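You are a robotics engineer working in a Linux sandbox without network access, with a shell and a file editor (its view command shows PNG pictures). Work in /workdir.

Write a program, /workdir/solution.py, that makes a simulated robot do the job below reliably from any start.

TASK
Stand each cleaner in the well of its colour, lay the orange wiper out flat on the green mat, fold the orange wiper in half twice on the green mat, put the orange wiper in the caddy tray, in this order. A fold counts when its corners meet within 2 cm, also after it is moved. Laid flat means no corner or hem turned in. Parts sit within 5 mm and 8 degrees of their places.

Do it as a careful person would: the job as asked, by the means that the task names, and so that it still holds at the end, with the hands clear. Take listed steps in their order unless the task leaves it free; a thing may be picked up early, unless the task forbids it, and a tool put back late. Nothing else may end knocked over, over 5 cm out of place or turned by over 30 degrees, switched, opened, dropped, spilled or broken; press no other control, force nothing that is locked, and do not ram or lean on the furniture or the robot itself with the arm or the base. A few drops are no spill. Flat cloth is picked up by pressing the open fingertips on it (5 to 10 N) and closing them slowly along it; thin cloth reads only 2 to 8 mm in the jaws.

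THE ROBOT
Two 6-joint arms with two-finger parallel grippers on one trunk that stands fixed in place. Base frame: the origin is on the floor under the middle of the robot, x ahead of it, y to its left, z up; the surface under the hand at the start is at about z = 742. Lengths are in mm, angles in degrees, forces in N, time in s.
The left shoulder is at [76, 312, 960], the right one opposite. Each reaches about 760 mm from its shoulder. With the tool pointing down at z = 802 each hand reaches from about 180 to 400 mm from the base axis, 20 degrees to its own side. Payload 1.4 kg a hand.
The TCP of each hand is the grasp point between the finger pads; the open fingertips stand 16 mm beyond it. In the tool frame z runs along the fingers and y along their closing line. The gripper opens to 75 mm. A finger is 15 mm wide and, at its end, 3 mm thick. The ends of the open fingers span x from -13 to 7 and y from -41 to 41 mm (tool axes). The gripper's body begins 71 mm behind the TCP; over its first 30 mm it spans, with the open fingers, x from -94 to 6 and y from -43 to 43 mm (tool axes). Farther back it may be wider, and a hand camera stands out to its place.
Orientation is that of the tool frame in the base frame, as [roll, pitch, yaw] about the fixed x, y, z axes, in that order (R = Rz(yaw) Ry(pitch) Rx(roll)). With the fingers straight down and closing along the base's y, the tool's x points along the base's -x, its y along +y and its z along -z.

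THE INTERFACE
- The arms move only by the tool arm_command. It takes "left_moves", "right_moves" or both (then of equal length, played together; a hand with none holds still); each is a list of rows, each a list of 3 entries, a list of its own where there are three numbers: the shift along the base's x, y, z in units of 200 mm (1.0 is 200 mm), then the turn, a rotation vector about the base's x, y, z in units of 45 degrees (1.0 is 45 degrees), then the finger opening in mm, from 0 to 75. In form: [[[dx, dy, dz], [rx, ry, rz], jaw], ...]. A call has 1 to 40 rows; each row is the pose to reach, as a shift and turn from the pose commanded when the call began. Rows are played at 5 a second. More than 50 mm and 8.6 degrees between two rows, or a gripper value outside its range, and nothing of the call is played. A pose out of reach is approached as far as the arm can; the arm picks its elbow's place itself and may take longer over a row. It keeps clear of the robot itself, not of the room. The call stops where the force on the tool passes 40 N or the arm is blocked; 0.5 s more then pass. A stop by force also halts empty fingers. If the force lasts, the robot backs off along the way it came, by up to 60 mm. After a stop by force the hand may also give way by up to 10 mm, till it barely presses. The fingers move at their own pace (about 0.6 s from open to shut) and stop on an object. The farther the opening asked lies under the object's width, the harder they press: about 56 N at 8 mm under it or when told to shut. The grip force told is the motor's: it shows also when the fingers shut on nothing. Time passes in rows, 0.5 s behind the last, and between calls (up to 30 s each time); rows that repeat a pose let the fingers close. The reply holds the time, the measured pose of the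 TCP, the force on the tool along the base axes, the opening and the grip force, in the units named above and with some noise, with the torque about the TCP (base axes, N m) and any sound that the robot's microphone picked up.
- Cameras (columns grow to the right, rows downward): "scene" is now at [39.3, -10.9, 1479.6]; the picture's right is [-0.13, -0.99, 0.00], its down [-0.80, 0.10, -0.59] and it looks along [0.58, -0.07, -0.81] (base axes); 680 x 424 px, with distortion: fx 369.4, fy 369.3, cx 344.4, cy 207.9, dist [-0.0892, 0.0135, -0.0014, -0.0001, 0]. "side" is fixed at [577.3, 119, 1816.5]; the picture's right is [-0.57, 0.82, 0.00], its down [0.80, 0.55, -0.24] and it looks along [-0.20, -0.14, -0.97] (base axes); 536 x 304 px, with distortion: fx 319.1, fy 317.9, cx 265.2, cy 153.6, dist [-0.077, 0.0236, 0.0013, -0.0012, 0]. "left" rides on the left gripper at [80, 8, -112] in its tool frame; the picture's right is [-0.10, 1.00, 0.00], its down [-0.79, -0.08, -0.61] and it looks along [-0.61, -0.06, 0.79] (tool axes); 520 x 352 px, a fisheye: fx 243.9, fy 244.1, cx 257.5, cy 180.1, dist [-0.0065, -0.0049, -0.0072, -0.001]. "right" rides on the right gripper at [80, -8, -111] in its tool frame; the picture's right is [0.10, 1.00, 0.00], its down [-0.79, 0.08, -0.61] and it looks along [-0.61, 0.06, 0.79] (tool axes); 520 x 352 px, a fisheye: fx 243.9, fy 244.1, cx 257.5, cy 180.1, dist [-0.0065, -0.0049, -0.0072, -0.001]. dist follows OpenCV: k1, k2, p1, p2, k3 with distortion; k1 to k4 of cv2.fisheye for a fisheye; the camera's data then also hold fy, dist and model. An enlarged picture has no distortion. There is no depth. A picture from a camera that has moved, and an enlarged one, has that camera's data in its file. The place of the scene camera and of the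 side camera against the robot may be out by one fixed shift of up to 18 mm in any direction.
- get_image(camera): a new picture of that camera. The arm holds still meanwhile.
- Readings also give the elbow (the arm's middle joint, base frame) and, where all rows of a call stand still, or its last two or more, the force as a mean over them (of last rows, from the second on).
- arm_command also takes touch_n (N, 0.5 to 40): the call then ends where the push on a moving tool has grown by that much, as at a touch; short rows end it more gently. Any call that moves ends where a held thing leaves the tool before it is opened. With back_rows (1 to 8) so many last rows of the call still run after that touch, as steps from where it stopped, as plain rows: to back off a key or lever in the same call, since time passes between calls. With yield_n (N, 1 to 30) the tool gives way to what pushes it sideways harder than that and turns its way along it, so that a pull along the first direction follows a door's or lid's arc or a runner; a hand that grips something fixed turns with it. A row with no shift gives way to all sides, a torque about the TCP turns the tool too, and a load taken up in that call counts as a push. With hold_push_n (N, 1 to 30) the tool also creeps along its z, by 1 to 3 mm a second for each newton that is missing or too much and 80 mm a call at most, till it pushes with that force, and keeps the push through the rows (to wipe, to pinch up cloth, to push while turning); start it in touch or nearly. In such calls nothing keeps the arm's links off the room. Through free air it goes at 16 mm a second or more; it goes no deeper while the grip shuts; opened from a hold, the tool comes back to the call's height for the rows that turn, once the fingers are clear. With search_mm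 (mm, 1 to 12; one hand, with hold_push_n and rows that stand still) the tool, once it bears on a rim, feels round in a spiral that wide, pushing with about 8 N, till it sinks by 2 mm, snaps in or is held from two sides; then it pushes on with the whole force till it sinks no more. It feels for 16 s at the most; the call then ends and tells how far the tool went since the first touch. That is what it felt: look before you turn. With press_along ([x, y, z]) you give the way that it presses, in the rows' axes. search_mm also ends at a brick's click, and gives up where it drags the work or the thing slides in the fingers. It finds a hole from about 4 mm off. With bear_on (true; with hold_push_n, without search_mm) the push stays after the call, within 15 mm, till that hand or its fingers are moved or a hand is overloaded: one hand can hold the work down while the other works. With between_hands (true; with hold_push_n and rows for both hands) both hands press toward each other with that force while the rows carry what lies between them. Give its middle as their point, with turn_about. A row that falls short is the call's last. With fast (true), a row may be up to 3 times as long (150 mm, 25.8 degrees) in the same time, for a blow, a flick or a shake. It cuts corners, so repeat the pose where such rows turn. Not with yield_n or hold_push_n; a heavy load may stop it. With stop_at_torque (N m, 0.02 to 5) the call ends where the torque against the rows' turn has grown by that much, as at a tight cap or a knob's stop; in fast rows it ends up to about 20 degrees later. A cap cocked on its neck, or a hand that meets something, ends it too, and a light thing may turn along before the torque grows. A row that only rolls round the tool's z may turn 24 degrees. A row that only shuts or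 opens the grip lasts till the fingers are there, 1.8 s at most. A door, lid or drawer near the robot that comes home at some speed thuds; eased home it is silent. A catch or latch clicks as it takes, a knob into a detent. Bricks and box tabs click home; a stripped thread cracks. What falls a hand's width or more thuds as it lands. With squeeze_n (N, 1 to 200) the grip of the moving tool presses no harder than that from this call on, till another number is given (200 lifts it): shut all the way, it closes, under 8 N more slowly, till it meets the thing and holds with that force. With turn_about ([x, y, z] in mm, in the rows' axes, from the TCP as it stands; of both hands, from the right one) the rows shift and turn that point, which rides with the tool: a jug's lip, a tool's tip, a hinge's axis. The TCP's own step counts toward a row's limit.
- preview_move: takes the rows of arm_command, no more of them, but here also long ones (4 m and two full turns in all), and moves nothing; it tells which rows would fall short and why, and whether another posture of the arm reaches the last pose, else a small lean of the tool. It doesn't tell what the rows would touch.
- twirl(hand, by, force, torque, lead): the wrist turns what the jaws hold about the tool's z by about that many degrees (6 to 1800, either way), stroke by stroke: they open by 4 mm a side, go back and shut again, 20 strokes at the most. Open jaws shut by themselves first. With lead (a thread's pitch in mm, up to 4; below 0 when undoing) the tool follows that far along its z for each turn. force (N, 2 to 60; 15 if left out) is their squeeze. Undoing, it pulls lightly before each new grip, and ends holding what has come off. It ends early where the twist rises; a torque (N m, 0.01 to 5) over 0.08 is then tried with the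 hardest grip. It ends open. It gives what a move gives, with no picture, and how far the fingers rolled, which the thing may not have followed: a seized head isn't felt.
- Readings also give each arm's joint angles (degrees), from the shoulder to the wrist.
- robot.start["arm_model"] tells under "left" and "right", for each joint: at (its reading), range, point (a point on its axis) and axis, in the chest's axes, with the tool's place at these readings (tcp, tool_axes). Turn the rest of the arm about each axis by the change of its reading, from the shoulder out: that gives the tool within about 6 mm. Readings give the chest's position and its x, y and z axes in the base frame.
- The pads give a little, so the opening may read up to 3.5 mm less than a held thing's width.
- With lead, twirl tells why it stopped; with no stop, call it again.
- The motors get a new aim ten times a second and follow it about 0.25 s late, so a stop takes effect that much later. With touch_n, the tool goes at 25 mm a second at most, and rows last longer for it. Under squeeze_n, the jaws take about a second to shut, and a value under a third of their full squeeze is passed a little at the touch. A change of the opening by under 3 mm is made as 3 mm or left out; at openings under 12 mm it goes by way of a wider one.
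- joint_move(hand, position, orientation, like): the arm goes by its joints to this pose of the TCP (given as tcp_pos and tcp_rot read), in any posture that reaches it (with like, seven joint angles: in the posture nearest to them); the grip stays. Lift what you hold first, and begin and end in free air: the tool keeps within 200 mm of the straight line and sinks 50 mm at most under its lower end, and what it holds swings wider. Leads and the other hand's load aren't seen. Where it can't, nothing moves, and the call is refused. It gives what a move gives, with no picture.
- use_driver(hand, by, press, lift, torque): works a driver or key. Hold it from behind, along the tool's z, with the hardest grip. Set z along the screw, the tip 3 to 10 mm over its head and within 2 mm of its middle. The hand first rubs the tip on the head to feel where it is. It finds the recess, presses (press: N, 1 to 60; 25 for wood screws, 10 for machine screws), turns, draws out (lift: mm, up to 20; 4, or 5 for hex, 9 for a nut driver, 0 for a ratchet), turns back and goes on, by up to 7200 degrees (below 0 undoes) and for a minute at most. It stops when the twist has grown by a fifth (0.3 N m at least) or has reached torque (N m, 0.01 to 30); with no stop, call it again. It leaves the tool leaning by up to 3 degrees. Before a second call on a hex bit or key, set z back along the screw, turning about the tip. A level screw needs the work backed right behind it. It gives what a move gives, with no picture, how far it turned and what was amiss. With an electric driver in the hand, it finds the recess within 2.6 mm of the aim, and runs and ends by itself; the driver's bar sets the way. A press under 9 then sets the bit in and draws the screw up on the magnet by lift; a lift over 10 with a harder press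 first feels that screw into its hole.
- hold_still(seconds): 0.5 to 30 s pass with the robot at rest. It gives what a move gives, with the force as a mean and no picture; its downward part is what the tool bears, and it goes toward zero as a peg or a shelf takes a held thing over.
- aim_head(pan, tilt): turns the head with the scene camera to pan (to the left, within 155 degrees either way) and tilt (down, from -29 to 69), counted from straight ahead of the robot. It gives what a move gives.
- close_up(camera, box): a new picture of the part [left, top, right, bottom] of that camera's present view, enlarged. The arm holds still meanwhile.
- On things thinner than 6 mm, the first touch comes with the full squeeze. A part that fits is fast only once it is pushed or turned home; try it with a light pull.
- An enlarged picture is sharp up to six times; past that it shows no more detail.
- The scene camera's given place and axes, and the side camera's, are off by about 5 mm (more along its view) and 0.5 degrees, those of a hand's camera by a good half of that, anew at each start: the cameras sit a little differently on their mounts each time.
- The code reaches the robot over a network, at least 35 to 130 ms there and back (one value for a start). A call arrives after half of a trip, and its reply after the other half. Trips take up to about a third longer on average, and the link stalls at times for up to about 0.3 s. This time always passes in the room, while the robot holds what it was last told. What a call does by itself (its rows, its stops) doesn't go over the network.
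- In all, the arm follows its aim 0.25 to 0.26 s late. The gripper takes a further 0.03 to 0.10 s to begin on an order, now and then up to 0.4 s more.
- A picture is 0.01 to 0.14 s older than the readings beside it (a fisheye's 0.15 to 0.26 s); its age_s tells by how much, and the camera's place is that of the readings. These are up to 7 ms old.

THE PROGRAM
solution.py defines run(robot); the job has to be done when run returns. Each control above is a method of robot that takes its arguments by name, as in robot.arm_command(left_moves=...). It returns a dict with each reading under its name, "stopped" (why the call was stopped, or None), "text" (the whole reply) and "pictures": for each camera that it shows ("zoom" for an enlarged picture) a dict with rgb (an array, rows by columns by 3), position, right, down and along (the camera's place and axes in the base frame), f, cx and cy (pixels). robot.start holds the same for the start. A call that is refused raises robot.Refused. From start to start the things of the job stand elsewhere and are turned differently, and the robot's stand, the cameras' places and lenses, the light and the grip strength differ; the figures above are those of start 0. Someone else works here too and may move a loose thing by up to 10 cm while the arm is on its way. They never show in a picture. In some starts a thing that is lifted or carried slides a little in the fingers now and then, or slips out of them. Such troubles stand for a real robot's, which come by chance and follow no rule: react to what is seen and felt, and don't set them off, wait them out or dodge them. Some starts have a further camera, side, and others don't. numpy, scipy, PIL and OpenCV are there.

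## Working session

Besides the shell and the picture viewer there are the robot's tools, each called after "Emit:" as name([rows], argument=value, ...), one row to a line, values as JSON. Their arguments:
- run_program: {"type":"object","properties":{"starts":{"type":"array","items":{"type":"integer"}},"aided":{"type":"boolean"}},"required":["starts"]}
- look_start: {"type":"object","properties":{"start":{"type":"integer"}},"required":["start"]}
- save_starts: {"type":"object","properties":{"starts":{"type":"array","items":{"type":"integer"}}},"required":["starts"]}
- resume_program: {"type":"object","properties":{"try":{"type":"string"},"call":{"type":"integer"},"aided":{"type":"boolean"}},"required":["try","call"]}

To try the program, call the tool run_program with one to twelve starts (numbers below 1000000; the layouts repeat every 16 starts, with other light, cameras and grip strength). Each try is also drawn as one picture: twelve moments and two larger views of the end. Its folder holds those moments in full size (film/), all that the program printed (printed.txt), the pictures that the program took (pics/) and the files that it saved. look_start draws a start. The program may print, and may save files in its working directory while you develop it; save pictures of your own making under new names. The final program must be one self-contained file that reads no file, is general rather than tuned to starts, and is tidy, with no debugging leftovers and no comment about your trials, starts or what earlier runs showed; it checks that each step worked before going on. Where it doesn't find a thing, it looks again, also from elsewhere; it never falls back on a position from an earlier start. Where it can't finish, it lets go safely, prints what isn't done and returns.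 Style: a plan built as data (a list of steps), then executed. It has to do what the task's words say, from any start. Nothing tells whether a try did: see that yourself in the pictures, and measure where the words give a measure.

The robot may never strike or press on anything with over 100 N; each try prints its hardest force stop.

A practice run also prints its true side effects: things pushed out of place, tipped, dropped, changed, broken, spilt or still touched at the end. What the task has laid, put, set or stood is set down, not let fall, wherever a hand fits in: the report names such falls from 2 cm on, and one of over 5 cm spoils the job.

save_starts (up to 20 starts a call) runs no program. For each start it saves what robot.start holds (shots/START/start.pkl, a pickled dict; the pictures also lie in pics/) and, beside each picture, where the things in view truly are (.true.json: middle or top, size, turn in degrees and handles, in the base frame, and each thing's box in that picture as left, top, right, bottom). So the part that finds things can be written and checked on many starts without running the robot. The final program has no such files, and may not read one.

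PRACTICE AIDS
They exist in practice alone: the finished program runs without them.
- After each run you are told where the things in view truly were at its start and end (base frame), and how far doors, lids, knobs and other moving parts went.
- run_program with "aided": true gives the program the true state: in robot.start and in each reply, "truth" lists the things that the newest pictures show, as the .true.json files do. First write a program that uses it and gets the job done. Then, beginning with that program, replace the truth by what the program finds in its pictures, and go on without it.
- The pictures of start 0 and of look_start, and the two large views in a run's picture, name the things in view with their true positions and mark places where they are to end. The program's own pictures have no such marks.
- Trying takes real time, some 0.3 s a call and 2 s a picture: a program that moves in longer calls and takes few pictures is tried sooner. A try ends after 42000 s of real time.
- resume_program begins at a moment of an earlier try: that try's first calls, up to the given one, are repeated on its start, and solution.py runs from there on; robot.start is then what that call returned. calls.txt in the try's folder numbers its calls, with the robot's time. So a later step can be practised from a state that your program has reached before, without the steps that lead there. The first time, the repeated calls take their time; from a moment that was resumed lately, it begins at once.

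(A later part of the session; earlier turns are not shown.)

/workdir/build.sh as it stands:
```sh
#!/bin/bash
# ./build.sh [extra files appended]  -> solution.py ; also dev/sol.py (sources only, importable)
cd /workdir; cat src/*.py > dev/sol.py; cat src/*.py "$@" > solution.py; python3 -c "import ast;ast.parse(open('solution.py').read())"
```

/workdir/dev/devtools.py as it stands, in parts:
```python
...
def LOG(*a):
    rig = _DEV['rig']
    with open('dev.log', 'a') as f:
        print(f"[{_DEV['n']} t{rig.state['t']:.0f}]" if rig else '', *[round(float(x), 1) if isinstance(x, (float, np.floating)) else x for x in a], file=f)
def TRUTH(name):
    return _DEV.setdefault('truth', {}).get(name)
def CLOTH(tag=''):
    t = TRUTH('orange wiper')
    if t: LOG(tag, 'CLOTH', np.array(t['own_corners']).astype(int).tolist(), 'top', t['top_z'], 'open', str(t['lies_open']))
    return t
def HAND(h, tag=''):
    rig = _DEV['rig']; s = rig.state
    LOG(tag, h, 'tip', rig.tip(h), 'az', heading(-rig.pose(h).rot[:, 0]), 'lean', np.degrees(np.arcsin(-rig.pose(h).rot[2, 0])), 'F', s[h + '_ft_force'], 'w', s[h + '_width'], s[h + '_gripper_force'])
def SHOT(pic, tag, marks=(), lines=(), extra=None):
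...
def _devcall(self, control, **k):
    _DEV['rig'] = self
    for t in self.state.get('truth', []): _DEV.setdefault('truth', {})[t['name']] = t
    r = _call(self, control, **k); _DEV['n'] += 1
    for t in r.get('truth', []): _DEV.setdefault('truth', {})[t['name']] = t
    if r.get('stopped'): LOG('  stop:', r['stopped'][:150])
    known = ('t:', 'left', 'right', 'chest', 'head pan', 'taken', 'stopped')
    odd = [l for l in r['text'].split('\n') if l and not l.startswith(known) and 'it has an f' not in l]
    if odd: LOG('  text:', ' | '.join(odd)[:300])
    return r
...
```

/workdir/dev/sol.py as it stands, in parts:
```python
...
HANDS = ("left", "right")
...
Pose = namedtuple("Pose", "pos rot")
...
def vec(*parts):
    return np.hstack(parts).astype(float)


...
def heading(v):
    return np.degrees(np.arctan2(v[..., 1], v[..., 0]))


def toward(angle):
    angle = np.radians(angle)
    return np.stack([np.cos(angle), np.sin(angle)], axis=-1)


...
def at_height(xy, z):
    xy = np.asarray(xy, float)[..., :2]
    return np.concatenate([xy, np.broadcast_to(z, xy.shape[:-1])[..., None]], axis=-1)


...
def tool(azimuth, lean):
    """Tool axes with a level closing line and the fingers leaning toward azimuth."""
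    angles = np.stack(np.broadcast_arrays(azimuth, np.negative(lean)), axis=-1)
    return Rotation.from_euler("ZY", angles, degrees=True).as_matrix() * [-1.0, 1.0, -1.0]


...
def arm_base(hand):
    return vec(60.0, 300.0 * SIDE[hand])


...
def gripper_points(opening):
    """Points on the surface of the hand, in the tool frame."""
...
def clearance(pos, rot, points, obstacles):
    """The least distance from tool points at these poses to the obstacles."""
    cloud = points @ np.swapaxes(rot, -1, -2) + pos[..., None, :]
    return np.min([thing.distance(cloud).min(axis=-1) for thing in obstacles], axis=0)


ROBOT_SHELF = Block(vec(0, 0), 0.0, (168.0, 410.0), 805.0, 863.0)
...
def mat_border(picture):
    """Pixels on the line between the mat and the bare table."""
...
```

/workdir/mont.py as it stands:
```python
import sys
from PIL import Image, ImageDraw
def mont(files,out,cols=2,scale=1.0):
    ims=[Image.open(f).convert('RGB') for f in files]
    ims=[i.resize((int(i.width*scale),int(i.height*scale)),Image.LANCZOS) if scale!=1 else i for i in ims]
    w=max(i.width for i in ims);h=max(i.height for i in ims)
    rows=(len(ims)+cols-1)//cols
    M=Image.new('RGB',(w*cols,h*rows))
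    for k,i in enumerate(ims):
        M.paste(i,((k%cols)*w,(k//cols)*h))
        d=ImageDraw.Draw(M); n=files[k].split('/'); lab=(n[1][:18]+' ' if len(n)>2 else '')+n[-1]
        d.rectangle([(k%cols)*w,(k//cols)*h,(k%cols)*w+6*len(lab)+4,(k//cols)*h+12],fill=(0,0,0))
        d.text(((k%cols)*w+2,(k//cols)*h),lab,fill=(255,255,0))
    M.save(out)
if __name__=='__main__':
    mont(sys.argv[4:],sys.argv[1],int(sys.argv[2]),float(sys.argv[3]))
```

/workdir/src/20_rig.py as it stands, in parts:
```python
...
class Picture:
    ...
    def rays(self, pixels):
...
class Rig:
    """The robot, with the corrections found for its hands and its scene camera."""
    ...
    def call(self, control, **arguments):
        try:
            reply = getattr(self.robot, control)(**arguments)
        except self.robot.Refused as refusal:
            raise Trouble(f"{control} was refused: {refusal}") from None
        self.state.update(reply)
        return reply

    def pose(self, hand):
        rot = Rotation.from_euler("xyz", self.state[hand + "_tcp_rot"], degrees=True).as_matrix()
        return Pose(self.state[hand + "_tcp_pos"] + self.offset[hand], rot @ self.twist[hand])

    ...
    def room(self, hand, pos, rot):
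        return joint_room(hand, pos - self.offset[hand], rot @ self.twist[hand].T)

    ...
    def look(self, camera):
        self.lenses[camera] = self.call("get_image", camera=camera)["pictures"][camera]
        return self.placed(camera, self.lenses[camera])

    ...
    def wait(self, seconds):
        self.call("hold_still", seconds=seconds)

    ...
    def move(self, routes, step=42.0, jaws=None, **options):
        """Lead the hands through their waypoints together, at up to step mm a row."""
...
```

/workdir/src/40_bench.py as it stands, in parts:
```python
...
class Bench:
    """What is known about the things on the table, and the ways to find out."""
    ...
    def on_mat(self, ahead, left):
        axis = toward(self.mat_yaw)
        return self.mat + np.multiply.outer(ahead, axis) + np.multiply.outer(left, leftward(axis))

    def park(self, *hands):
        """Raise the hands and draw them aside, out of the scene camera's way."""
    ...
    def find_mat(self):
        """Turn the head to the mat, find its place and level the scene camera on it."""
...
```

Emit:
run_program(starts=[0,2,6,11], aided=true)

```text
start 0: the program ran to its end; ended at 116 s after 57 calls; force stops 0; side effects: wiper is still touched; picture: runs/006_start0/film.png
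truly, at the start (base frame, mm): contact cleaner can middle [615.0, 213.0, 802.0], turned 18.0 degrees; alcohol bottle middle [652.0, 84.0, 790.0], turned 108.0 degrees; swab tube middle [548.0, 140.0, 785.0], turned -62.0 degrees; grease pen middle [538.0, 192.0, 795.0], turned -80.0 degrees; orange wiper middle [439.0, -210.0, 762.0], its own corners [[526.0, -153.0, 743.0], [497.0, -240.0, 743.0], [386.0, -220.0, 743.0], [422.0, -128.0, 752.0]], 26% lying open; green mat top [410.0, -145.0, 742.0], turned 90.0 degrees; caddy tray top [344.0, 180.0, 744.0], turned 90.0 degrees; blue lead middle [344.0, 483.0, 743.0]; black lead middle [344.0, 381.0, 743.0]; brown lead middle [344.0, 585.0, 743.0]; blue plug middle [472.0, 459.0, 746.0], turned -90.0 degrees; blue plug middle [472.0, 507.0, 746.0], turned -90.0 degrees; black plug middle [472.0, 405.0, 746.0], turned -90.0 degrees; brown plug middle [472.0, 561.0, 746.0], turned -90.0 degrees; black plug middle [472.0, 357.0, 746.0], turned -90.0 degrees; brown plug middle [472.0, 609.0, 746.0], turned -90.0 degrees
truly, at the end (base frame, mm): contact cleaner can middle [615.0, 213.0, 802.0], turned 18.0 degrees; alcohol bottle middle [652.0, 84.0, 790.0], turned 108.0 degrees; swab tube middle [548.0, 140.0, 785.0], turned -62.0 degrees; grease pen middle [538.0, 192.0, 795.0], turned -80.0 degrees; orange wiper middle [258.0, -134.0, 751.0], its own corners [[251.0, -293.0, 762.0], [352.0, -139.0, 745.0], [233.0, 73.0, 741.0], [372.0, -167.0, 743.0]], 38% lying open; green mat top [410.0, -145.0, 742.0], turned 90.0 degrees; caddy tray top [344.0, 180.0, 744.0], turned 90.0 degrees; cleaning caddy middle [375.0, 180.0, 759.0], turned -90.0 degrees; blue work t-shirt middle [424.0, -666.0, 786.0], its own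 corners (two of the hem, then the upper outer ends) [[523.0, -709.0, 742.0], [490.0, -690.0, 741.0], [521.0, -626.0, 770.0], [520.0, -640.0, 744.0]], the middle of its top edge [365.0, -645.0, 819.0], 12% lying open
miss4

start 2: the program ran to its end; ended at 31 s after 18 calls; force stops 0; side effects: none; picture: runs/006_start2/film.png
truly, at the start (base frame, mm): contact cleaner can middle [621.0, 71.0, 802.0], turned 49.0 degrees; alcohol bottle middle [662.0, -186.0, 790.0], turned -121.0 degrees; swab tube middle [610.0, -21.0, 785.0], turned -82.0 degrees; grease pen middle [540.0, 108.0, 795.0], turned -113.0 degrees; orange wiper middle [430.0, -224.0, 759.0], its own corners [[546.0, -219.0, 745.0], [480.0, -278.0, 743.0], [341.0, -205.0, 744.0], [394.0, -110.0, 752.0]], 30% lying open; green mat top [410.0, -245.0, 742.0], turned 90.0 degrees; caddy tray top [344.0, 80.0, 744.0], turned 90.0 degrees; blue lead middle [344.0, 383.0, 743.0]; brown lead middle [344.0, 485.0, 743.0]; black lead middle [344.0, 281.0, 743.0]; blue plug middle [472.0, 407.0, 746.0], turned -90.0 degrees; brown plug middle [472.0, 461.0, 746.0], turned -90.0 degrees; blue plug middle [472.0, 359.0, 746.0], turned -90.0 degrees; brown plug middle [472.0, 509.0, 746.0], turned -90.0 degrees; black plug middle [472.0, 305.0, 746.0], turned -90.0 degrees; black plug middle [472.0, 257.0, 746.0], turned -90.0 degrees
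truly, at the end (base frame, mm): contact cleaner can middle [621.0, 71.0, 802.0], turned 49.0 degrees; alcohol bottle middle [662.0, -186.0, 790.0], turned -121.0 degrees; swab tube middle [610.0, -21.0, 785.0], turned -82.0 degrees; grease pen middle [540.0, 108.0, 795.0], turned -113.0 degrees; orange wiper middle [430.0, -224.0, 759.0], its own corners [[546.0, -219.0, 745.0], [480.0, -278.0, 743.0], [340.0, -205.0, 745.0], [393.0, -106.0, 743.0]], 30% lying open; green mat top [410.0, -245.0, 742.0], turned 90.0 degrees; caddy tray top [344.0, 80.0, 744.0], turned 90.0 degrees; cleaning caddy middle [375.0, 80.0, 759.0], turned -90.0 degrees; brown lead middle [344.0, 485.0, 743.0]; blue lead middle [344.0, 383.0, 743.0]; brown plug middle [472.0, 509.0, 746.0], turned -90.0 degrees; brown plug middle [472.0, 461.0, 746.0], turned -90.0 degrees; black lead middle [344.0, 281.0, 743.0]; blue plug middle [472.0, 407.0, 746.0], turned -90.0 degrees; blue plug middle [472.0, 359.0, 746.0], turned -90.0 degrees; black plug middle [472.0, 257.0, 746.0], turned -90.0 degrees
miss1

start 6: the program ran to its end; ended at 31 s after 18 calls; force stops 0; side effects: wiper is still touched; picture: runs/006_start6/film.png
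truly, at the start (base frame, mm): contact cleaner can middle [587.0, 210.0, 802.0], turned 2.0 degrees; alcohol bottle middle [613.0, 108.0, 790.0], turned 24.0 degrees; swab tube middle [500.0, 161.0, 785.0], turned -124.0 degrees; grease pen middle [533.0, 257.0, 795.0], turned -84.0 degrees; orange wiper middle [363.0, -131.0, 758.0], its own corners [[467.0, -79.0, 747.0], [429.0, -154.0, 743.0], [305.0, -154.0, 743.0], [248.0, -85.0, 743.0]], 30% lying open; green mat top [360.0, -145.0, 742.0], turned 90.0 degrees; caddy tray top [294.0, 180.0, 744.0], turned 90.0 degrees; blue lead middle [294.0, 483.0, 743.0]; black lead middle [294.0, 381.0, 743.0]; brown lead middle [294.0, 585.0, 743.0]; blue plug middle [422.0, 459.0, 746.0], turned -90.0 degrees; blue plug middle [422.0, 507.0, 746.0], turned -90.0 degrees; black plug middle [422.0, 405.0, 746.0], turned -90.0 degrees; brown plug middle [422.0, 561.0, 746.0], turned -90.0 degrees; black plug middle [422.0, 357.0, 746.0], turned -90.0 degrees; brown plug middle [422.0, 609.0, 746.0], turned -90.0 degrees
truly, at the end (base frame, mm): contact cleaner can middle [587.0, 210.0, 802.0], turned 2.0 degrees; alcohol bottle middle [613.0, 108.0, 790.0], turned 24.0 degrees; swab tube middle [500.0, 161.0, 785.0], turned -124.0 degrees; grease pen middle [533.0, 257.0, 795.0], turned -84.0 degrees; orange wiper middle [364.0, -129.0, 759.0], its own corners [[467.0, -79.0, 745.0], [429.0, -154.0, 743.0], [305.0, -154.0, 743.0], [250.0, -80.0, 743.0]], 30% lying open; green mat top [360.0, -145.0, 742.0], turned 90.0 degrees; caddy tray top [294.0, 180.0, 744.0], turned 90.0 degrees; blue lead middle [294.0, 483.0, 743.0]; brown lead middle [294.0, 585.0, 743.0]; cleaning caddy middle [325.0, 180.0, 759.0],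 turned -90.0 degrees; black lead middle [294.0, 381.0, 743.0]; blue plug middle [422.0, 507.0, 746.0], turned -90.0 degrees; blue plug middle [422.0, 459.0, 746.0], turned -90.0 degrees; brown plug middle [422.0, 561.0, 746.0], turned -90.0 degrees; black plug middle [422.0, 405.0, 746.0], turned -90.0 degrees; brown plug middle [422.0, 609.0, 746.0], turned -90.0 degrees
miss1

start 11: the program ran to its end; ended at 75 s after 42 calls; force stops 0; side effects: wiper is still touched; picture: runs/006_start11/film.png
truly, at the start (base frame, mm): contact cleaner can middle [611.0, 264.0, 802.0], turned -97.0 degrees; alcohol bottle middle [505.0, 226.0, 790.0], turned -3.0 degrees; swab tube middle [613.0, 140.0, 785.0], turned 56.0 degrees; grease pen middle [596.0, 347.0, 795.0], turned -112.0 degrees; orange wiper middle [417.0, -51.0, 760.0], its own corners [[508.0, -3.0, 756.0], [471.0, -87.0, 743.0], [354.0, -55.0, 743.0], [382.0, 34.0, 744.0]], 23% lying open; green mat top [360.0, -45.0, 742.0], turned 90.0 degrees; caddy tray top [294.0, 280.0, 744.0], turned 90.0 degrees; black lead middle [294.0, 481.0, 743.0]; blue lead middle [294.0, 583.0, 743.0]; brown lead middle [294.0, 685.0, 743.0]; black plug middle [422.0, 505.0, 746.0], turned -90.0 degrees; blue plug middle [422.0, 559.0, 746.0], turned -90.0 degrees; black plug middle [422.0, 457.0, 746.0], turned -90.0 degrees; blue plug middle [422.0, 607.0, 746.0], turned -90.0 degrees; brown plug middle [422.0, 661.0, 746.0], turned -90.0 degrees; cleaning caddy middle [325.0, 280.0, 759.0], turned -90.0 degrees
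truly, at the end (base frame, mm): contact cleaner can middle [611.0, 264.0, 802.0], turned -97.0 degrees; alcohol bottle middle [505.0, 226.0, 790.0], turned -3.0 degrees; swab tube middle [613.0, 140.0, 785.0], turned 56.0 degrees; grease pen middle [596.0, 347.0, 795.0], turned -112.0 degrees; orange wiper middle [313.0, -72.0, 753.0], its own corners [[357.0, -45.0, 770.0], [347.0, -58.0, 747.0], [257.0, -237.0, 755.0], [282.0, -29.0, 743.0]], 32% lying open; green mat top [360.0, -45.0, 742.0], turned 90.0 degrees; caddy tray top [294.0, 280.0, 744.0], turned 90.0 degrees; cleaning caddy middle [325.0, 280.0, 759.0], turned -90.0 degrees; black lead middle [294.0, 481.0, 743.0]; black plug middle [422.0, 457.0, 746.0], turned -90.0 degrees
miss3
```

```bash
cd /workdir; cut -c1-190 runs/006_start0/dev.log; for s in 2 6 11; do echo == $s; grep -E "down|shut|up |mat|^\[.*(left|right) \[" runs/006_start$s/dev.log | cut -c1-170; done; python3 mont.py v/m.png 3 0.75 runs/006_start0/my/*.jpg runs/006_start11/my/*.jpg runs/006_start2/my/*.jpg
```

```text
[3 t4] mat [ 402.5 -145.3] -0.5 [ -0.   -0.  -16.6] [410.0, -145.0, 742.0]
[7 t10] left [-6.7 -9.   2.1 -0.  -1.6  2.3] 1.5
[12 t18] right [ 2.9 -5.7  0.6 -0.1 -0.1 -1.8] 7.5
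[14 t22] heap CLOTH [[526, -153, 743], [497, -240, 743], [386, -220, 743], [422, -128, 752]] top 802.0 open 0.26
[16 t26] down [ 357.6 -246.7] right tip [ 356.8 -245.9  745.8] az 20.0 lean -0.3 F [-2.6, 0.1, 3.6] w 33.8 0.0
[17 t30] shut right tip [ 356.8 -246.8  745.1] az 20.2 lean -0.4 F [2.1, 0.2, 8.8] w 1.8 56.0
[18 t31] up right tip [ 358.9 -246.6  773.5] az 20.2 lean -0.1 F [1.8, 0.7, -2.0] w 1.8 56.4
[21 t36] hang CLOTH [[384, 100, 907], [429, 27, 962], [354, 2, 1145], [419, 10, 1058]] top 1232.0 open 0.13
[21 t36] hang right tip [ 374.8   20.7 1203.7] az 44.7 lean 53.5 F [-1.6, -2.5, -4.1] w 1.8 56.1
[23 t42] dragged right tip [ 376.2 -391.6  765.1] az -15.2 lean 0.3 F [0.0, 0.1, 1.5] w 1.8 56.1
[28 t48] s1 CLOTH [[436, -80, 743], [435, -139, 743], [310, -390, 741], [386, -230, 743]] top 771.0 open 0.4
[30 t54] down [ 429.4 -104.5] right tip [ 428.4 -104.   747. ] az 95.0 lean 0.3 F [-0.2, -1.1, 1.2] w 34.6 0.0
[31 t58] shut right tip [ 436.5 -103.5  742.4] az 95.6 lean -0.5 F [-0.9, -0.5, 8.4] w 1.8 44.9
[32 t59] up right tip [ 428.8 -104.7  764.9] az 95.6 lean -0.3 F [-0.7, -1.2, -0.9] w 1.8 44.7
[35 t65] hang CLOTH [[383, 37, 1221], [436, 13, 929], [331, -40, 810], [447, 27, 951]] top 1221.0 open 0.11
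[35 t65] hang right tip [ 380.4   21.1 1208.2] az 44.4 lean 54.3 F [-1.8, -3.3, -2.9] w 1.8 43.4
[37 t70] dragged right tip [ 373.6 -415.5  847.6] az -19.7 lean 0.3 F [-2.2, 1.0, 0.3] w 1.8 43.8
[38 t70] s2 CLOTH [[384, -416, 845], [314, -201, 744], [387, -79, 743], [283, -236, 744]] top 853.0 open 0.34
[40 t77] down [ 418.3 -138.9] left tip [ 415.3 -138.5  748.7] az 65.2 lean -15.9 F [-1.9, 4.2, 6.0] w 33.8 0.3
[41 t80] shut left tip [ 412.4 -140.3  748.1] az 65.5 lean -17.0 F [-4.6, 5.8, 6.9] w 2.2 50.4
[42 t81] up left tip [ 415.2 -139.7  767.9] az 65.3 lean -15.9 F [-0.9, 0.1, -1.3] w 2.2 49.9
[45 t95]   stop: stopped in row 21 (left hand): the force on the tool changed by as much as was asked; the commanded pose now lies on the row's line, as far along as t
[45 t95] gap 324.3
[45 t95]  left tip [ 494.2   -0.3 1043.2] az -29.3 lean 39.1 F [-0.4, -3.1, 0.5] w 2.2 49.7
[45 t95]  right tip [ 479.9 -324.2 1048.3] az 33.5 lean 39.3 F [1.0, 2.6, 1.4] w 1.4 43.0
[48 t98] s3hang CLOTH [[539, -286, 1032], [488, -88, 862], [564, -34, 1039], [508, -129, 839]] top 1060.0 open 0.15
[53 t108] s3 CLOTH [[252, -292, 762], [352, -139, 745], [233, 73, 741], [372, -167, 743]] top 773.0 open 0.38
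[55 t114] down [ 342.9 -162.6] left tip [ 343.5 -163.4  787. ] az -9.6 lean 19.9 F [-0.8, -0.4, 0.0] w 33.8 0.2
[56 t115] shut left tip [ 343.5 -163.4  787. ] az -9.6 lean 19.9 F [0.7, 0.9, 1.5] w 33.8 0.0
[57 t116] up left tip [ 344.2 -162.4  811.3] az -9.8 lean 20.0 F [-1.0, 3.9, -0.5] w 0.0 43.2
[57 t116] TROUBLE miss4
== 2
[3 t4] mat [ 416.  -235.9] 0.1 [-0.  -0.  -4.2] [410.0, -245.0, 742.0]
[7 t10] left [20.  -5.8  0.4 -0.5 -0.9  4.4] 2.8
[12 t18] right [-1.   1.3 -5.7 -0.2  0.3  2.3] 7.0
[16 t26] down [ 409.8 -128. ] right tip [ 410.7 -129.6  747.5] az -65.4 lean -0.3 F [-0.8, -0.1, 0.0] w 34.6 0.1
[17 t29] shut right tip [ 408.7 -128.9  739.8] az -65.1 lean -0.7 F [-1.5, -1.4, 7.3] w 0.0 31.2
[18 t30] up right tip [ 409.2 -128.8  765.1] az -65.2 lean -0.6 F [0.5, -0.2, -1.5] w 0.0 31.5
== 6
[3 t4] mat [ 355.7 -140.9] 0.1 [ -0.  -0. -18.] [360.0, -145.0, 742.0]
[7 t10] left [-6.4  0.5 -4.5 -0.7 -0.6 -1.2] 1.1
[12 t18] right [-13.9   2.8 -10.2   1.8  -1.    0.4] 10.2
[16 t26] down [266.9 -91. ] right tip [265.7 -90.3 746.1] az -15.1 lean -10.5 F [-0.4, -0.5, 1.4] w 33.9 0.0
[17 t30] shut right tip [264.6 -86.2 736.8] az -15.4 lean -11.3 F [0.0, 0.0, 6.9] w 0.0 40.5
[18 t31] up right tip [265.  -89.3 761.1] az -15.4 lean -10.7 F [1.3, -1.0, -1.9] w 0.0 40.8
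== 11
[3 t4] mat [358.3 -45. ] 0.0 [-0.  -0.  -4.8] [360.0, -45.0, 742.0]
[7 t10] left [ 2.3 -4.6 -2.3 -1.1  0.8  4.3] 2.6
[12 t18] right [-6.   0.8  1.  -0.  -0.4  5.9] 1.5
[16 t27] down [378.5 -92.3] right tip [375.2 -95.2 747.9] az 44.9 lean -1.0 F [-3.7, -2.7, 6.5] w 33.8 0.1
[17 t35] shut right tip [374.6 -95.  748. ] az 44.9 lean -1.0 F [1.4, 1.7, 7.2] w 7.8 13.3
[18 t36] up right tip [376.4 -92.7 771.5] az 45.1 lean -0.4 F [0.3, 0.4, -1.6] w 2.7 49.9
[30 t58] down [329.4 -45.9] right tip [329.6 -45.1 746.8] az 90.3 lean 0.1 F [1.3, 1.4, 5.3] w 33.5 0.0
[31 t62] shut right tip [331.3 -45.3 746.5] az 90.7 lean -0.2 F [-0.8, -1.2, 6.9] w 2.2 50.3
[32 t63] up right tip [329.2 -46.2 770.3] az 90.7 lean -0.2 F [0.6, -0.5, -1.7] w 1.9 49.7
[40 t73] down [267.4 -16.3] left tip [270.5  78.6 869.3] az -68.3 lean 10.4 F [0.5, 0.7, 0.2] w 34.0 0.1
[41 t74] shut left tip [270.5  78.6 869.3] az -68.3 lean 10.4 F [-1.0, 0.7, 0.6] w 34.0 0.0
[42 t75] up left tip [269.7  78.7 895.8] az -68.4 lean 10.0 F [-0.2, 0.3, -2.0] w 0.0 38.6
```

View /workdir/v/m.png

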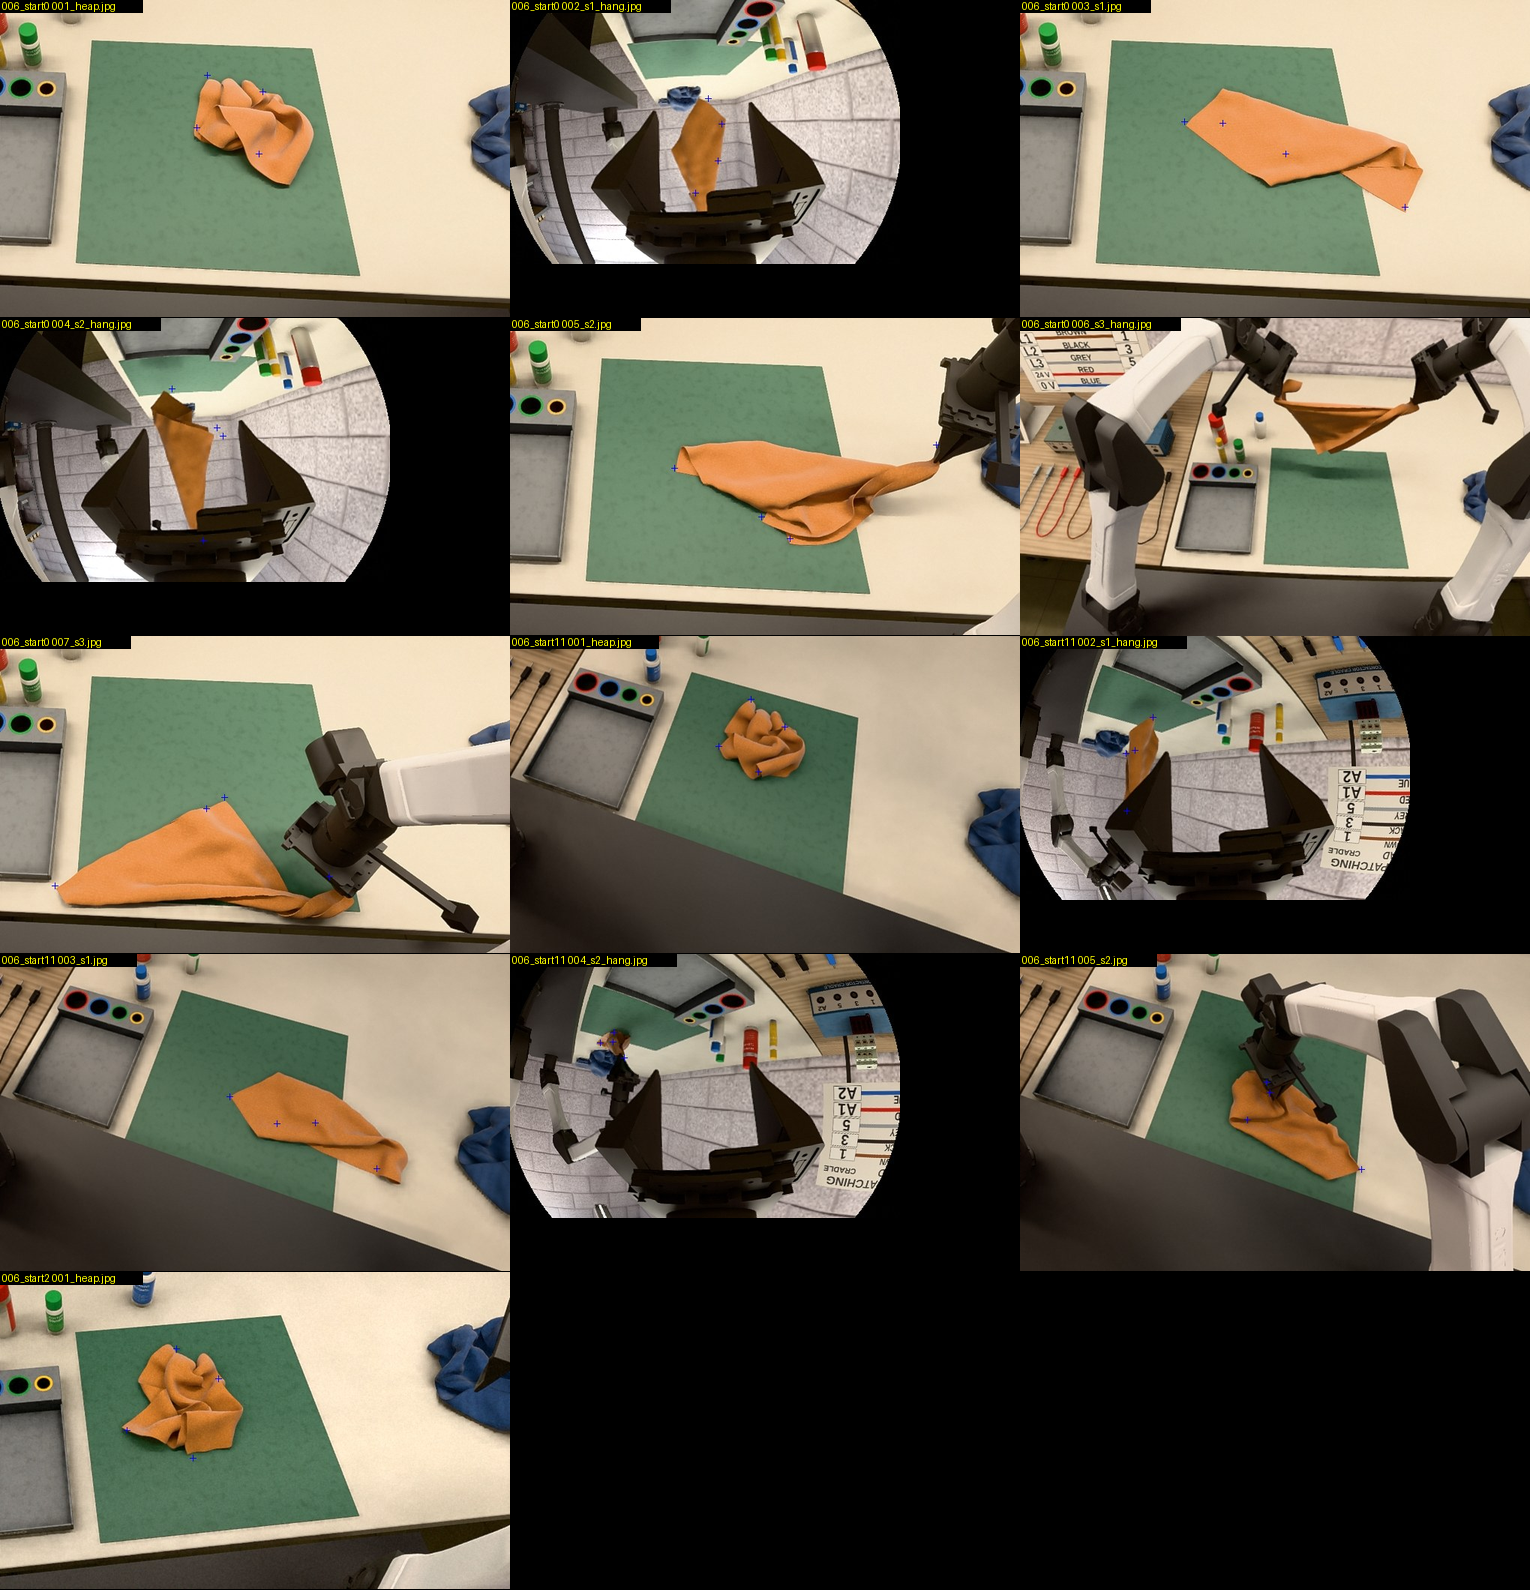

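```bash
cd /workdir; grep -E "stop|text|hang" runs/006_start11/dev.log runs/006_start0/dev.log | cut -c1-330; P=runs/006_start6/pics; ls $P | head -20 | tr '\n' ' '; python3 mont.py v/m.png 4 0.75 $(ls runs/006_start{6,2}/pics/*{left,right}.png | grep -v 000_)
```

```text
runs/006_start11/dev.log:[21 t41] hang CLOTH [[366, 78, 799], [329, 5, 906], [350, 28, 1074], [355, 12, 893]] top 1130.0 open 0.11
runs/006_start11/dev.log:[21 t41] hang right tip [ 354.3   20.1 1128.1] az 47.3 lean 37.6 F [0.9, 1.4, 2.1] w 2.4 50.2
runs/006_start11/dev.log:[35 t66] hang CLOTH [[342, -22, 853], [322, -180, 761], [283, -299, 741], [306, -117, 743]] top 853.0 open 0.28
runs/006_start11/dev.log:[35 t66] hang right tip [331.4 -45.  845.3] az 72.2 lean 2.6 F [2.9, 2.4, -0.9] w 1.9 50.4
runs/006_start0/dev.log:[21 t36] hang CLOTH [[384, 100, 907], [429, 27, 962], [354, 2, 1145], [419, 10, 1058]] top 1232.0 open 0.13
runs/006_start0/dev.log:[21 t36] hang right tip [ 374.8   20.7 1203.7] az 44.7 lean 53.5 F [-1.6, -2.5, -4.1] w 1.8 56.1
runs/006_start0/dev.log:[35 t65] hang CLOTH [[383, 37, 1221], [436, 13, 929], [331, -40, 810], [447, 27, 951]] top 1221.0 open 0.11
runs/006_start0/dev.log:[35 t65] hang right tip [ 380.4   21.1 1208.2] az 44.4 lean 54.3 F [-1.8, -3.3, -2.9] w 1.8 43.4
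runs/006_start0/dev.log:[45 t95]   stop: stopped in row 21 (left hand): the force on the tool changed by as much as was asked; the commanded pose now lies on the row's line, as far along as t
runs/006_start0/dev.log:[48 t98] s3hang CLOTH [[539, -286, 1032], [488, -88, 862], [564, -34, 1039], [508, -129, 839]] top 1060.0 open 0.15
000_left.json 000_left.png 000_right.json 000_right.png 000_scene.json 000_scene.png 000_side.json 000_side.png 003_scene.json 003_scene.png 005_left.json 005_left.png 008_left.json 008_left.png 012_right.json 012_right.png 014_right.json 014_right.png 017_zoom.json 017_zoom.png 
```

View /workdir/v/m.png

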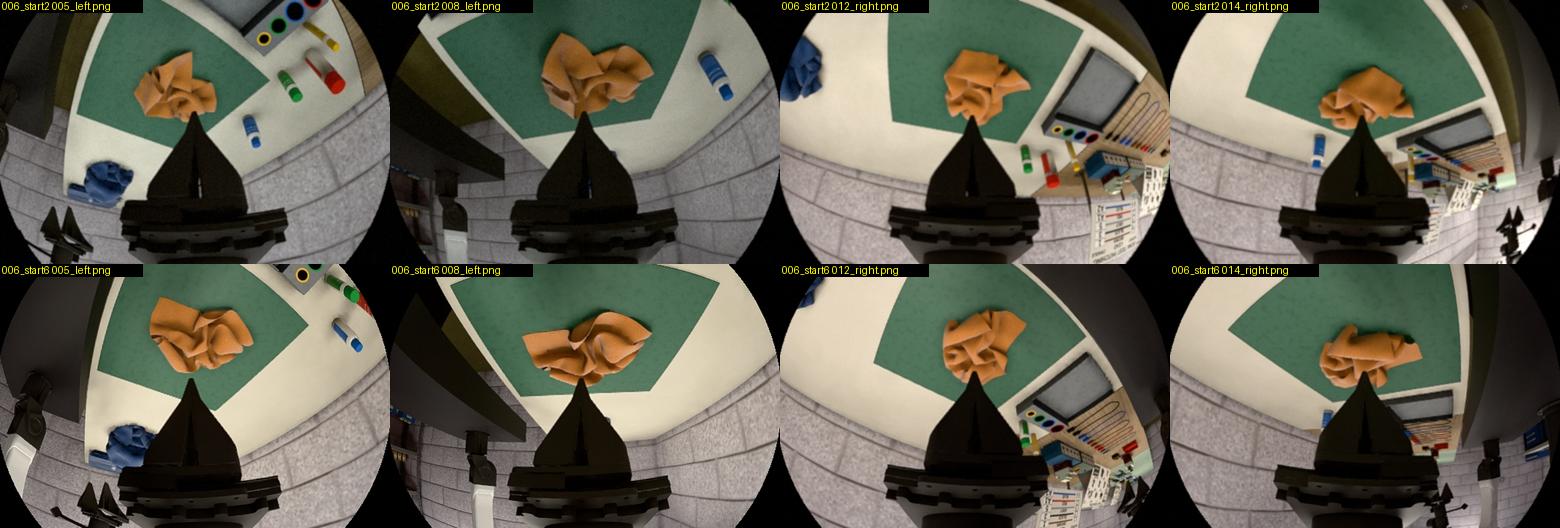

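```bash
cd /workdir
python3 - <<'EOF'
s=open('dev/devtools.py').read()
s=s.replace("""    known = ('t:', 'left', 'right', 'chest', 'head pan', 'taken', 'stopped')
""","""    known = ('t:', 'left_', 'right_', 'left joints allow', 'right joints allow', 'chest', 'head pan', 'taken', 'stopped')
""")
open('dev/devtools.py','w').write(s)
EOF
cat > dev/expB.py <<'EOF'

def run(robot):
    rig = Rig(robot); bench = Bench(rig)
    bench.park(*HANDS); bench.find_mat(); mat = vec(TRUTH('green mat')['top'][:2]); rng = np.random.default_rng(1)
    data = []
    for hand in HANDS:
        n = 0
        while n < 22:
            az0 = heading(mat - arm_base(hand)); az = az0 + rng.uniform(-65, 65); lean = rng.uniform(-15, 40); z = rng.uniform(900, 1010)
            R = tool(az, lean); back = (z + 100 - 742) * np.tan(np.radians(lean + 24)) - 90
            spot = mat - min(back, 170) * toward(az) + rng.uniform(-25, 25, 2); P = Pose(at_height(spot, z), R)
            if rig.room(hand, P.pos, R) < 6 or spot[0] > 470 or clearance(P.pos, R, gripper_points(0), [ROBOT_SHELF]) < 25: continue
            n += 1
            rig.move({hand: P}, jaws={hand: 0})
            a = rig.look(hand) if n < 4 else None
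            rig.wait(.5); p = rig.look(hand)
            data.append(dict(hand=hand, q=rig.state[hand + '_joint angles'], pose=tuple(rig.pose(hand)), pos=p.pos, rays=p.rays(mat_border(p)), mat=mat,
                             early=None if a is None else (a.pos, a.rays(mat_border(a))), F=rig.state[hand + '_ft_force'], T=rig.state[hand + '_ft_torque']))
        if hand == 'left':
            rig.move({hand: Pose(at_height(bench.on_mat(-70, 300), 1000), tool(-60, 30))})
            print(rig.call('preview_move', left_moves=[[[-.3, .9, -.2], [0, 0, -1], 0]])['text'])
        bench.park(hand)
    _pickle.dump(data, open('calib.pkl', 'wb'))
EOF
./build.sh dev/devtools.py dev/expB.py
```

```text
(no output)
```

Emit:
run_program(starts=[0,2,6,27], aided=true)

```text
start 0: the program ran to its end; ended at 162 s after 145 calls; force stops 0; side effects: none; picture: runs/007_start0/film.png
truly, at the start (base frame, mm): contact cleaner can middle [615.0, 213.0, 802.0], turned 18.0 degrees; alcohol bottle middle [652.0, 84.0, 790.0], turned 108.0 degrees; swab tube middle [548.0, 140.0, 785.0], turned -62.0 degrees; grease pen middle [538.0, 192.0, 795.0], turned -80.0 degrees; orange wiper middle [439.0, -210.0, 762.0], its own corners [[526.0, -153.0, 743.0], [497.0, -240.0, 743.0], [386.0, -220.0, 743.0], [422.0, -128.0, 752.0]], 26% lying open; green mat top [410.0, -145.0, 742.0], turned 90.0 degrees; caddy tray top [344.0, 180.0, 744.0], turned 90.0 degrees; blue lead middle [344.0, 483.0, 743.0]; black lead middle [344.0, 381.0, 743.0]; brown lead middle [344.0, 585.0, 743.0]; blue plug middle [472.0, 459.0, 746.0], turned -90.0 degrees; blue plug middle [472.0, 507.0, 746.0], turned -90.0 degrees; black plug middle [472.0, 405.0, 746.0], turned -90.0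 degrees; brown plug middle [472.0, 561.0, 746.0], turned -90.0 degrees; black plug middle [472.0, 357.0, 746.0], turned -90.0 degrees; brown plug middle [472.0, 609.0, 746.0], turned -90.0 degrees
truly, at the end (base frame, mm): contact cleaner can middle [615.0, 213.0, 802.0], turned 18.0 degrees; alcohol bottle middle [652.0, 84.0, 790.0], turned 108.0 degrees; swab tube middle [548.0, 140.0, 785.0], turned -62.0 degrees; grease pen middle [538.0, 192.0, 795.0], turned -80.0 degrees; orange wiper middle [439.0, -210.0, 762.0], its own corners [[526.0, -153.0, 743.0], [497.0, -240.0, 743.0], [386.0, -220.0, 743.0], [422.0, -128.0, 752.0]], 26% lying open; green mat top [410.0, -145.0, 742.0], turned 90.0 degrees; caddy tray top [344.0, 180.0, 744.0], turned 90.0 degrees; blue lead middle [344.0, 483.0, 743.0]; brown lead middle [344.0, 585.0, 743.0]; black lead middle [344.0, 381.0, 743.0]; blue work t-shirt middle [424.0, -666.0, 786.0], its own corners (two of the hem, then the upper outer ends) [[523.0, -709.0, 742.0], [490.0, -690.0, 741.0], [521.0, -626.0, 770.0], [520.0, -640.0, 744.0]], the middle of its top edge [365.0, -645.0, 819.0], 12% lying open; blue plug middle [472.0, 507.0, 746.0], turned -90.0 degrees; blue plug middle [472.0, 459.0, 746.0], turned -90.0 degrees; brown plug middle [472.0, 561.0, 746.0], turned -90.0 degrees; black plug middle [472.0, 405.0, 746.0], turned -90.0 degrees; brown plug middle [472.0, 609.0, 746.0], turned -90.0 degrees
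left hand would fall short: row 1 (row 1: joint 6 at its end (1 is at the shoulder); short by 20.0 mm and 5.0 degrees; no clear posture reaches the last pose from here; it does with the tool turned by [14.0, -4.0, 0.0] degrees about the base axes)

start 2: the program ran to its end; ended at 155 s after 145 calls; force stops 0; side effects: none; picture: runs/007_start2/film.png
truly, at the start (base frame, mm): contact cleaner can middle [621.0, 71.0, 802.0], turned 49.0 degrees; alcohol bottle middle [662.0, -186.0, 790.0], turned -121.0 degrees; swab tube middle [610.0, -21.0, 785.0], turned -82.0 degrees; grease pen middle [540.0, 108.0, 795.0], turned -113.0 degrees; orange wiper middle [430.0, -224.0, 759.0], its own corners [[546.0, -219.0, 745.0], [480.0, -278.0, 743.0], [341.0, -205.0, 744.0], [394.0, -110.0, 752.0]], 30% lying open; green mat top [410.0, -245.0, 742.0], turned 90.0 degrees; caddy tray top [344.0, 80.0, 744.0], turned 90.0 degrees; blue lead middle [344.0, 383.0, 743.0]; brown lead middle [344.0, 485.0, 743.0]; black lead middle [344.0, 281.0, 743.0]; blue plug middle [472.0, 407.0, 746.0], turned -90.0 degrees; brown plug middle [472.0, 461.0, 746.0], turned -90.0 degrees; blue plug middle [472.0, 359.0, 746.0], turned -90.0 degrees; brown plug middle [472.0, 509.0, 746.0], turned -90.0 degrees; black plug middle [472.0, 305.0, 746.0], turned -90.0 degrees; black plug middle [472.0, 257.0, 746.0], turned -90.0 degrees
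truly, at the end (base frame, mm): contact cleaner can middle [621.0, 71.0, 802.0], turned 49.0 degrees; alcohol bottle middle [662.0, -186.0, 790.0], turned -121.0 degrees; swab tube middle [610.0, -21.0, 785.0], turned -82.0 degrees; grease pen middle [540.0, 108.0, 795.0], turned -113.0 degrees; orange wiper middle [430.0, -224.0, 759.0], its own corners [[546.0, -219.0, 745.0], [480.0, -278.0, 743.0], [341.0, -205.0, 744.0], [394.0, -110.0, 752.0]], 30% lying open; green mat top [410.0, -245.0, 742.0], turned 90.0 degrees; caddy tray top [344.0, 80.0, 744.0], turned 90.0 degrees; brown lead middle [344.0, 485.0, 743.0]; blue lead middle [344.0, 383.0, 743.0]; brown plug middle [472.0, 509.0, 746.0], turned -90.0 degrees; brown plug middle [472.0, 461.0, 746.0], turned -90.0 degrees; blue plug middle [472.0, 407.0, 746.0], turned -90.0 degrees; black lead middle [344.0, 281.0, 743.0]; blue plug middle [472.0, 359.0, 746.0], turned -90.0 degrees; blue work t-shirt middle [424.0, -766.0, 786.0], its own corners (two of the hem, then the upper outer ends) [[522.0, -809.0, 742.0], [490.0, -790.0, 741.0], [520.0, -726.0, 770.0], [520.0, -741.0, 744.0]], the middle of its top edge [365.0, -745.0, 819.0], 12% lying open; black plug middle [472.0, 305.0, 746.0], turned -90.0 degrees
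every row is in reach

start 6: the program ran to its end; ended at 152 s after 145 calls; force stops 0; side effects: none; picture: runs/007_start6/film.png
truly, at the start (base frame, mm): contact cleaner can middle [587.0, 210.0, 802.0], turned 2.0 degrees; alcohol bottle middle [613.0, 108.0, 790.0], turned 24.0 degrees; swab tube middle [500.0, 161.0, 785.0], turned -124.0 degrees; grease pen middle [533.0, 257.0, 795.0], turned -84.0 degrees; orange wiper middle [363.0, -131.0, 758.0], its own corners [[467.0, -79.0, 747.0], [429.0, -154.0, 743.0], [305.0, -154.0, 743.0], [248.0, -85.0, 743.0]], 30% lying open; green mat top [360.0, -145.0, 742.0], turned 90.0 degrees; caddy tray top [294.0, 180.0, 744.0], turned 90.0 degrees; blue lead middle [294.0, 483.0, 743.0]; black lead middle [294.0, 381.0, 743.0]; brown lead middle [294.0, 585.0, 743.0]; blue plug middle [422.0, 459.0, 746.0], turned -90.0 degrees; blue plug middle [422.0, 507.0, 746.0], turned -90.0 degrees; black plug middle [422.0, 405.0, 746.0], turned -90.0 degrees; brown plug middle [422.0, 561.0, 746.0], turned -90.0 degrees; black plug middle [422.0, 357.0, 746.0], turned -90.0 degrees; brown plug middle [422.0, 609.0, 746.0], turned -90.0 degrees
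truly, at the end (base frame, mm): contact cleaner can middle [587.0, 210.0, 802.0], turned 2.0 degrees; alcohol bottle middle [613.0, 108.0, 790.0], turned 24.0 degrees; swab tube middle [500.0, 161.0, 785.0], turned -124.0 degrees; grease pen middle [533.0, 257.0, 795.0], turned -84.0 degrees; orange wiper middle [363.0, -131.0, 758.0], its own corners [[467.0, -79.0, 747.0], [429.0, -154.0, 743.0], [305.0, -154.0, 743.0], [248.0, -85.0, 743.0]], 30% lying open; green mat top [360.0, -145.0, 742.0], turned 90.0 degrees; caddy tray top [294.0, 180.0, 744.0], turned 90.0 degrees; blue lead middle [294.0, 483.0, 743.0]; brown lead middle [294.0, 585.0, 743.0]; black lead middle [294.0, 381.0, 743.0]; blue work t-shirt middle [374.0, -666.0, 786.0], its own corners (two of the hem, then the upper outer ends) [[472.0, -709.0, 742.0], [440.0, -690.0, 741.0], [470.0, -626.0, 770.0], [470.0, -641.0, 744.0]], the middle of its top edge [315.0, -645.0, 819.0], 12% lying open; blue plug middle [422.0, 507.0, 746.0], turned -90.0 degrees; blue plug middle [422.0, 459.0, 746.0], turned -90.0 degrees; brown plug middle [422.0, 561.0, 746.0], turned -90.0 degrees; black plug middle [422.0, 405.0, 746.0], turned -90.0 degrees; brown plug middle [422.0, 609.0, 746.0], turned -90.0 degrees
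left hand would fall short: row 1 (row 1: joint 4, 6 at its end (1 is at the shoulder); short by 29.0 mm and 7.0 degrees; no clear posture reaches the last pose from here; it does with the tool turned by [29.0, -7.0, 0.0] degrees about the base axes)

start 27: the program ran to its end; ended at 166 s after 145 calls; force stops 0; side effects: none; picture: runs/007_start27/film.png
truly, at the start (base frame, mm): contact cleaner can middle [611.0, 264.0, 802.0], turned -97.0 degrees; alcohol bottle middle [505.0, 226.0, 790.0], turned -3.0 degrees; swab tube middle [613.0, 140.0, 785.0], turned 56.0 degrees; grease pen middle [596.0, 347.0, 795.0], turned -112.0 degrees; orange wiper middle [417.0, -51.0, 760.0], its own corners [[508.0, -3.0, 756.0], [471.0, -87.0, 743.0], [354.0, -55.0, 743.0], [382.0, 34.0, 744.0]], 23% lying open; green mat top [360.0, -45.0, 742.0], turned 90.0 degrees; caddy tray top [294.0, 280.0, 744.0], turned 90.0 degrees; cleaning caddy middle [325.0, 280.0, 759.0], turned -90.0 degrees; black plug middle [422.0, 457.0, 746.0], turned -90.0 degrees; black lead middle [294.0, 481.0, 743.0]; black plug middle [422.0, 505.0, 746.0], turned -90.0 degrees; blue plug middle [422.0, 559.0, 746.0], turned -90.0 degrees; blue lead middle [294.0, 583.0, 743.0]; blue plug middle [422.0, 607.0, 746.0], turned -90.0 degrees; brown plug middle [422.0, 661.0, 746.0], turned -90.0 degrees; brown lead middle [294.0, 685.0, 743.0]
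truly, at the end (base frame, mm): contact cleaner can middle [611.0, 264.0, 802.0], turned -97.0 degrees; alcohol bottle middle [505.0, 226.0, 790.0], turned -3.0 degrees; swab tube middle [613.0, 140.0, 785.0], turned 56.0 degrees; grease pen middle [596.0, 347.0, 795.0], turned -112.0 degrees; orange wiper middle [417.0, -51.0, 760.0], its own corners [[508.0, -3.0, 756.0], [471.0, -87.0, 743.0], [354.0, -55.0, 743.0], [382.0, 34.0, 744.0]], 23% lying open; green mat top [360.0, -45.0, 742.0], turned 90.0 degrees; caddy tray top [294.0, 280.0, 744.0], turned 90.0 degrees; blue work t-shirt middle [374.0, -566.0, 786.0], its own corners (two of the hem, then the upper outer ends) [[472.0, -609.0, 742.0], [440.0, -590.0, 741.0], [470.0, -526.0, 770.0], [470.0, -541.0, 744.0]], the middle of its top edge [315.0, -545.0, 819.0], 12% lying open; black lead middle [294.0, 481.0, 743.0]; blue lead middle [294.0, 583.0, 743.0]; black plug middle [422.0, 505.0, 746.0], turned -90.0 degrees; black plug middle [422.0, 457.0, 746.0], turned -90.0 degrees; blue plug middle [422.0, 559.0, 746.0], turned -90.0 degrees; brown lead middle [294.0, 685.0, 743.0]; blue plug middle [422.0, 607.0, 746.0], turned -90.0 degrees; brown plug middle [422.0, 661.0, 746.0], turned -90.0 degrees
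left hand would fall short: row 1 (row 1: joint 4, 6 at its end (1 is at the shoulder); short by 81.0 mm and 19.0 degrees; no clear posture reaches the last pose from here)
```

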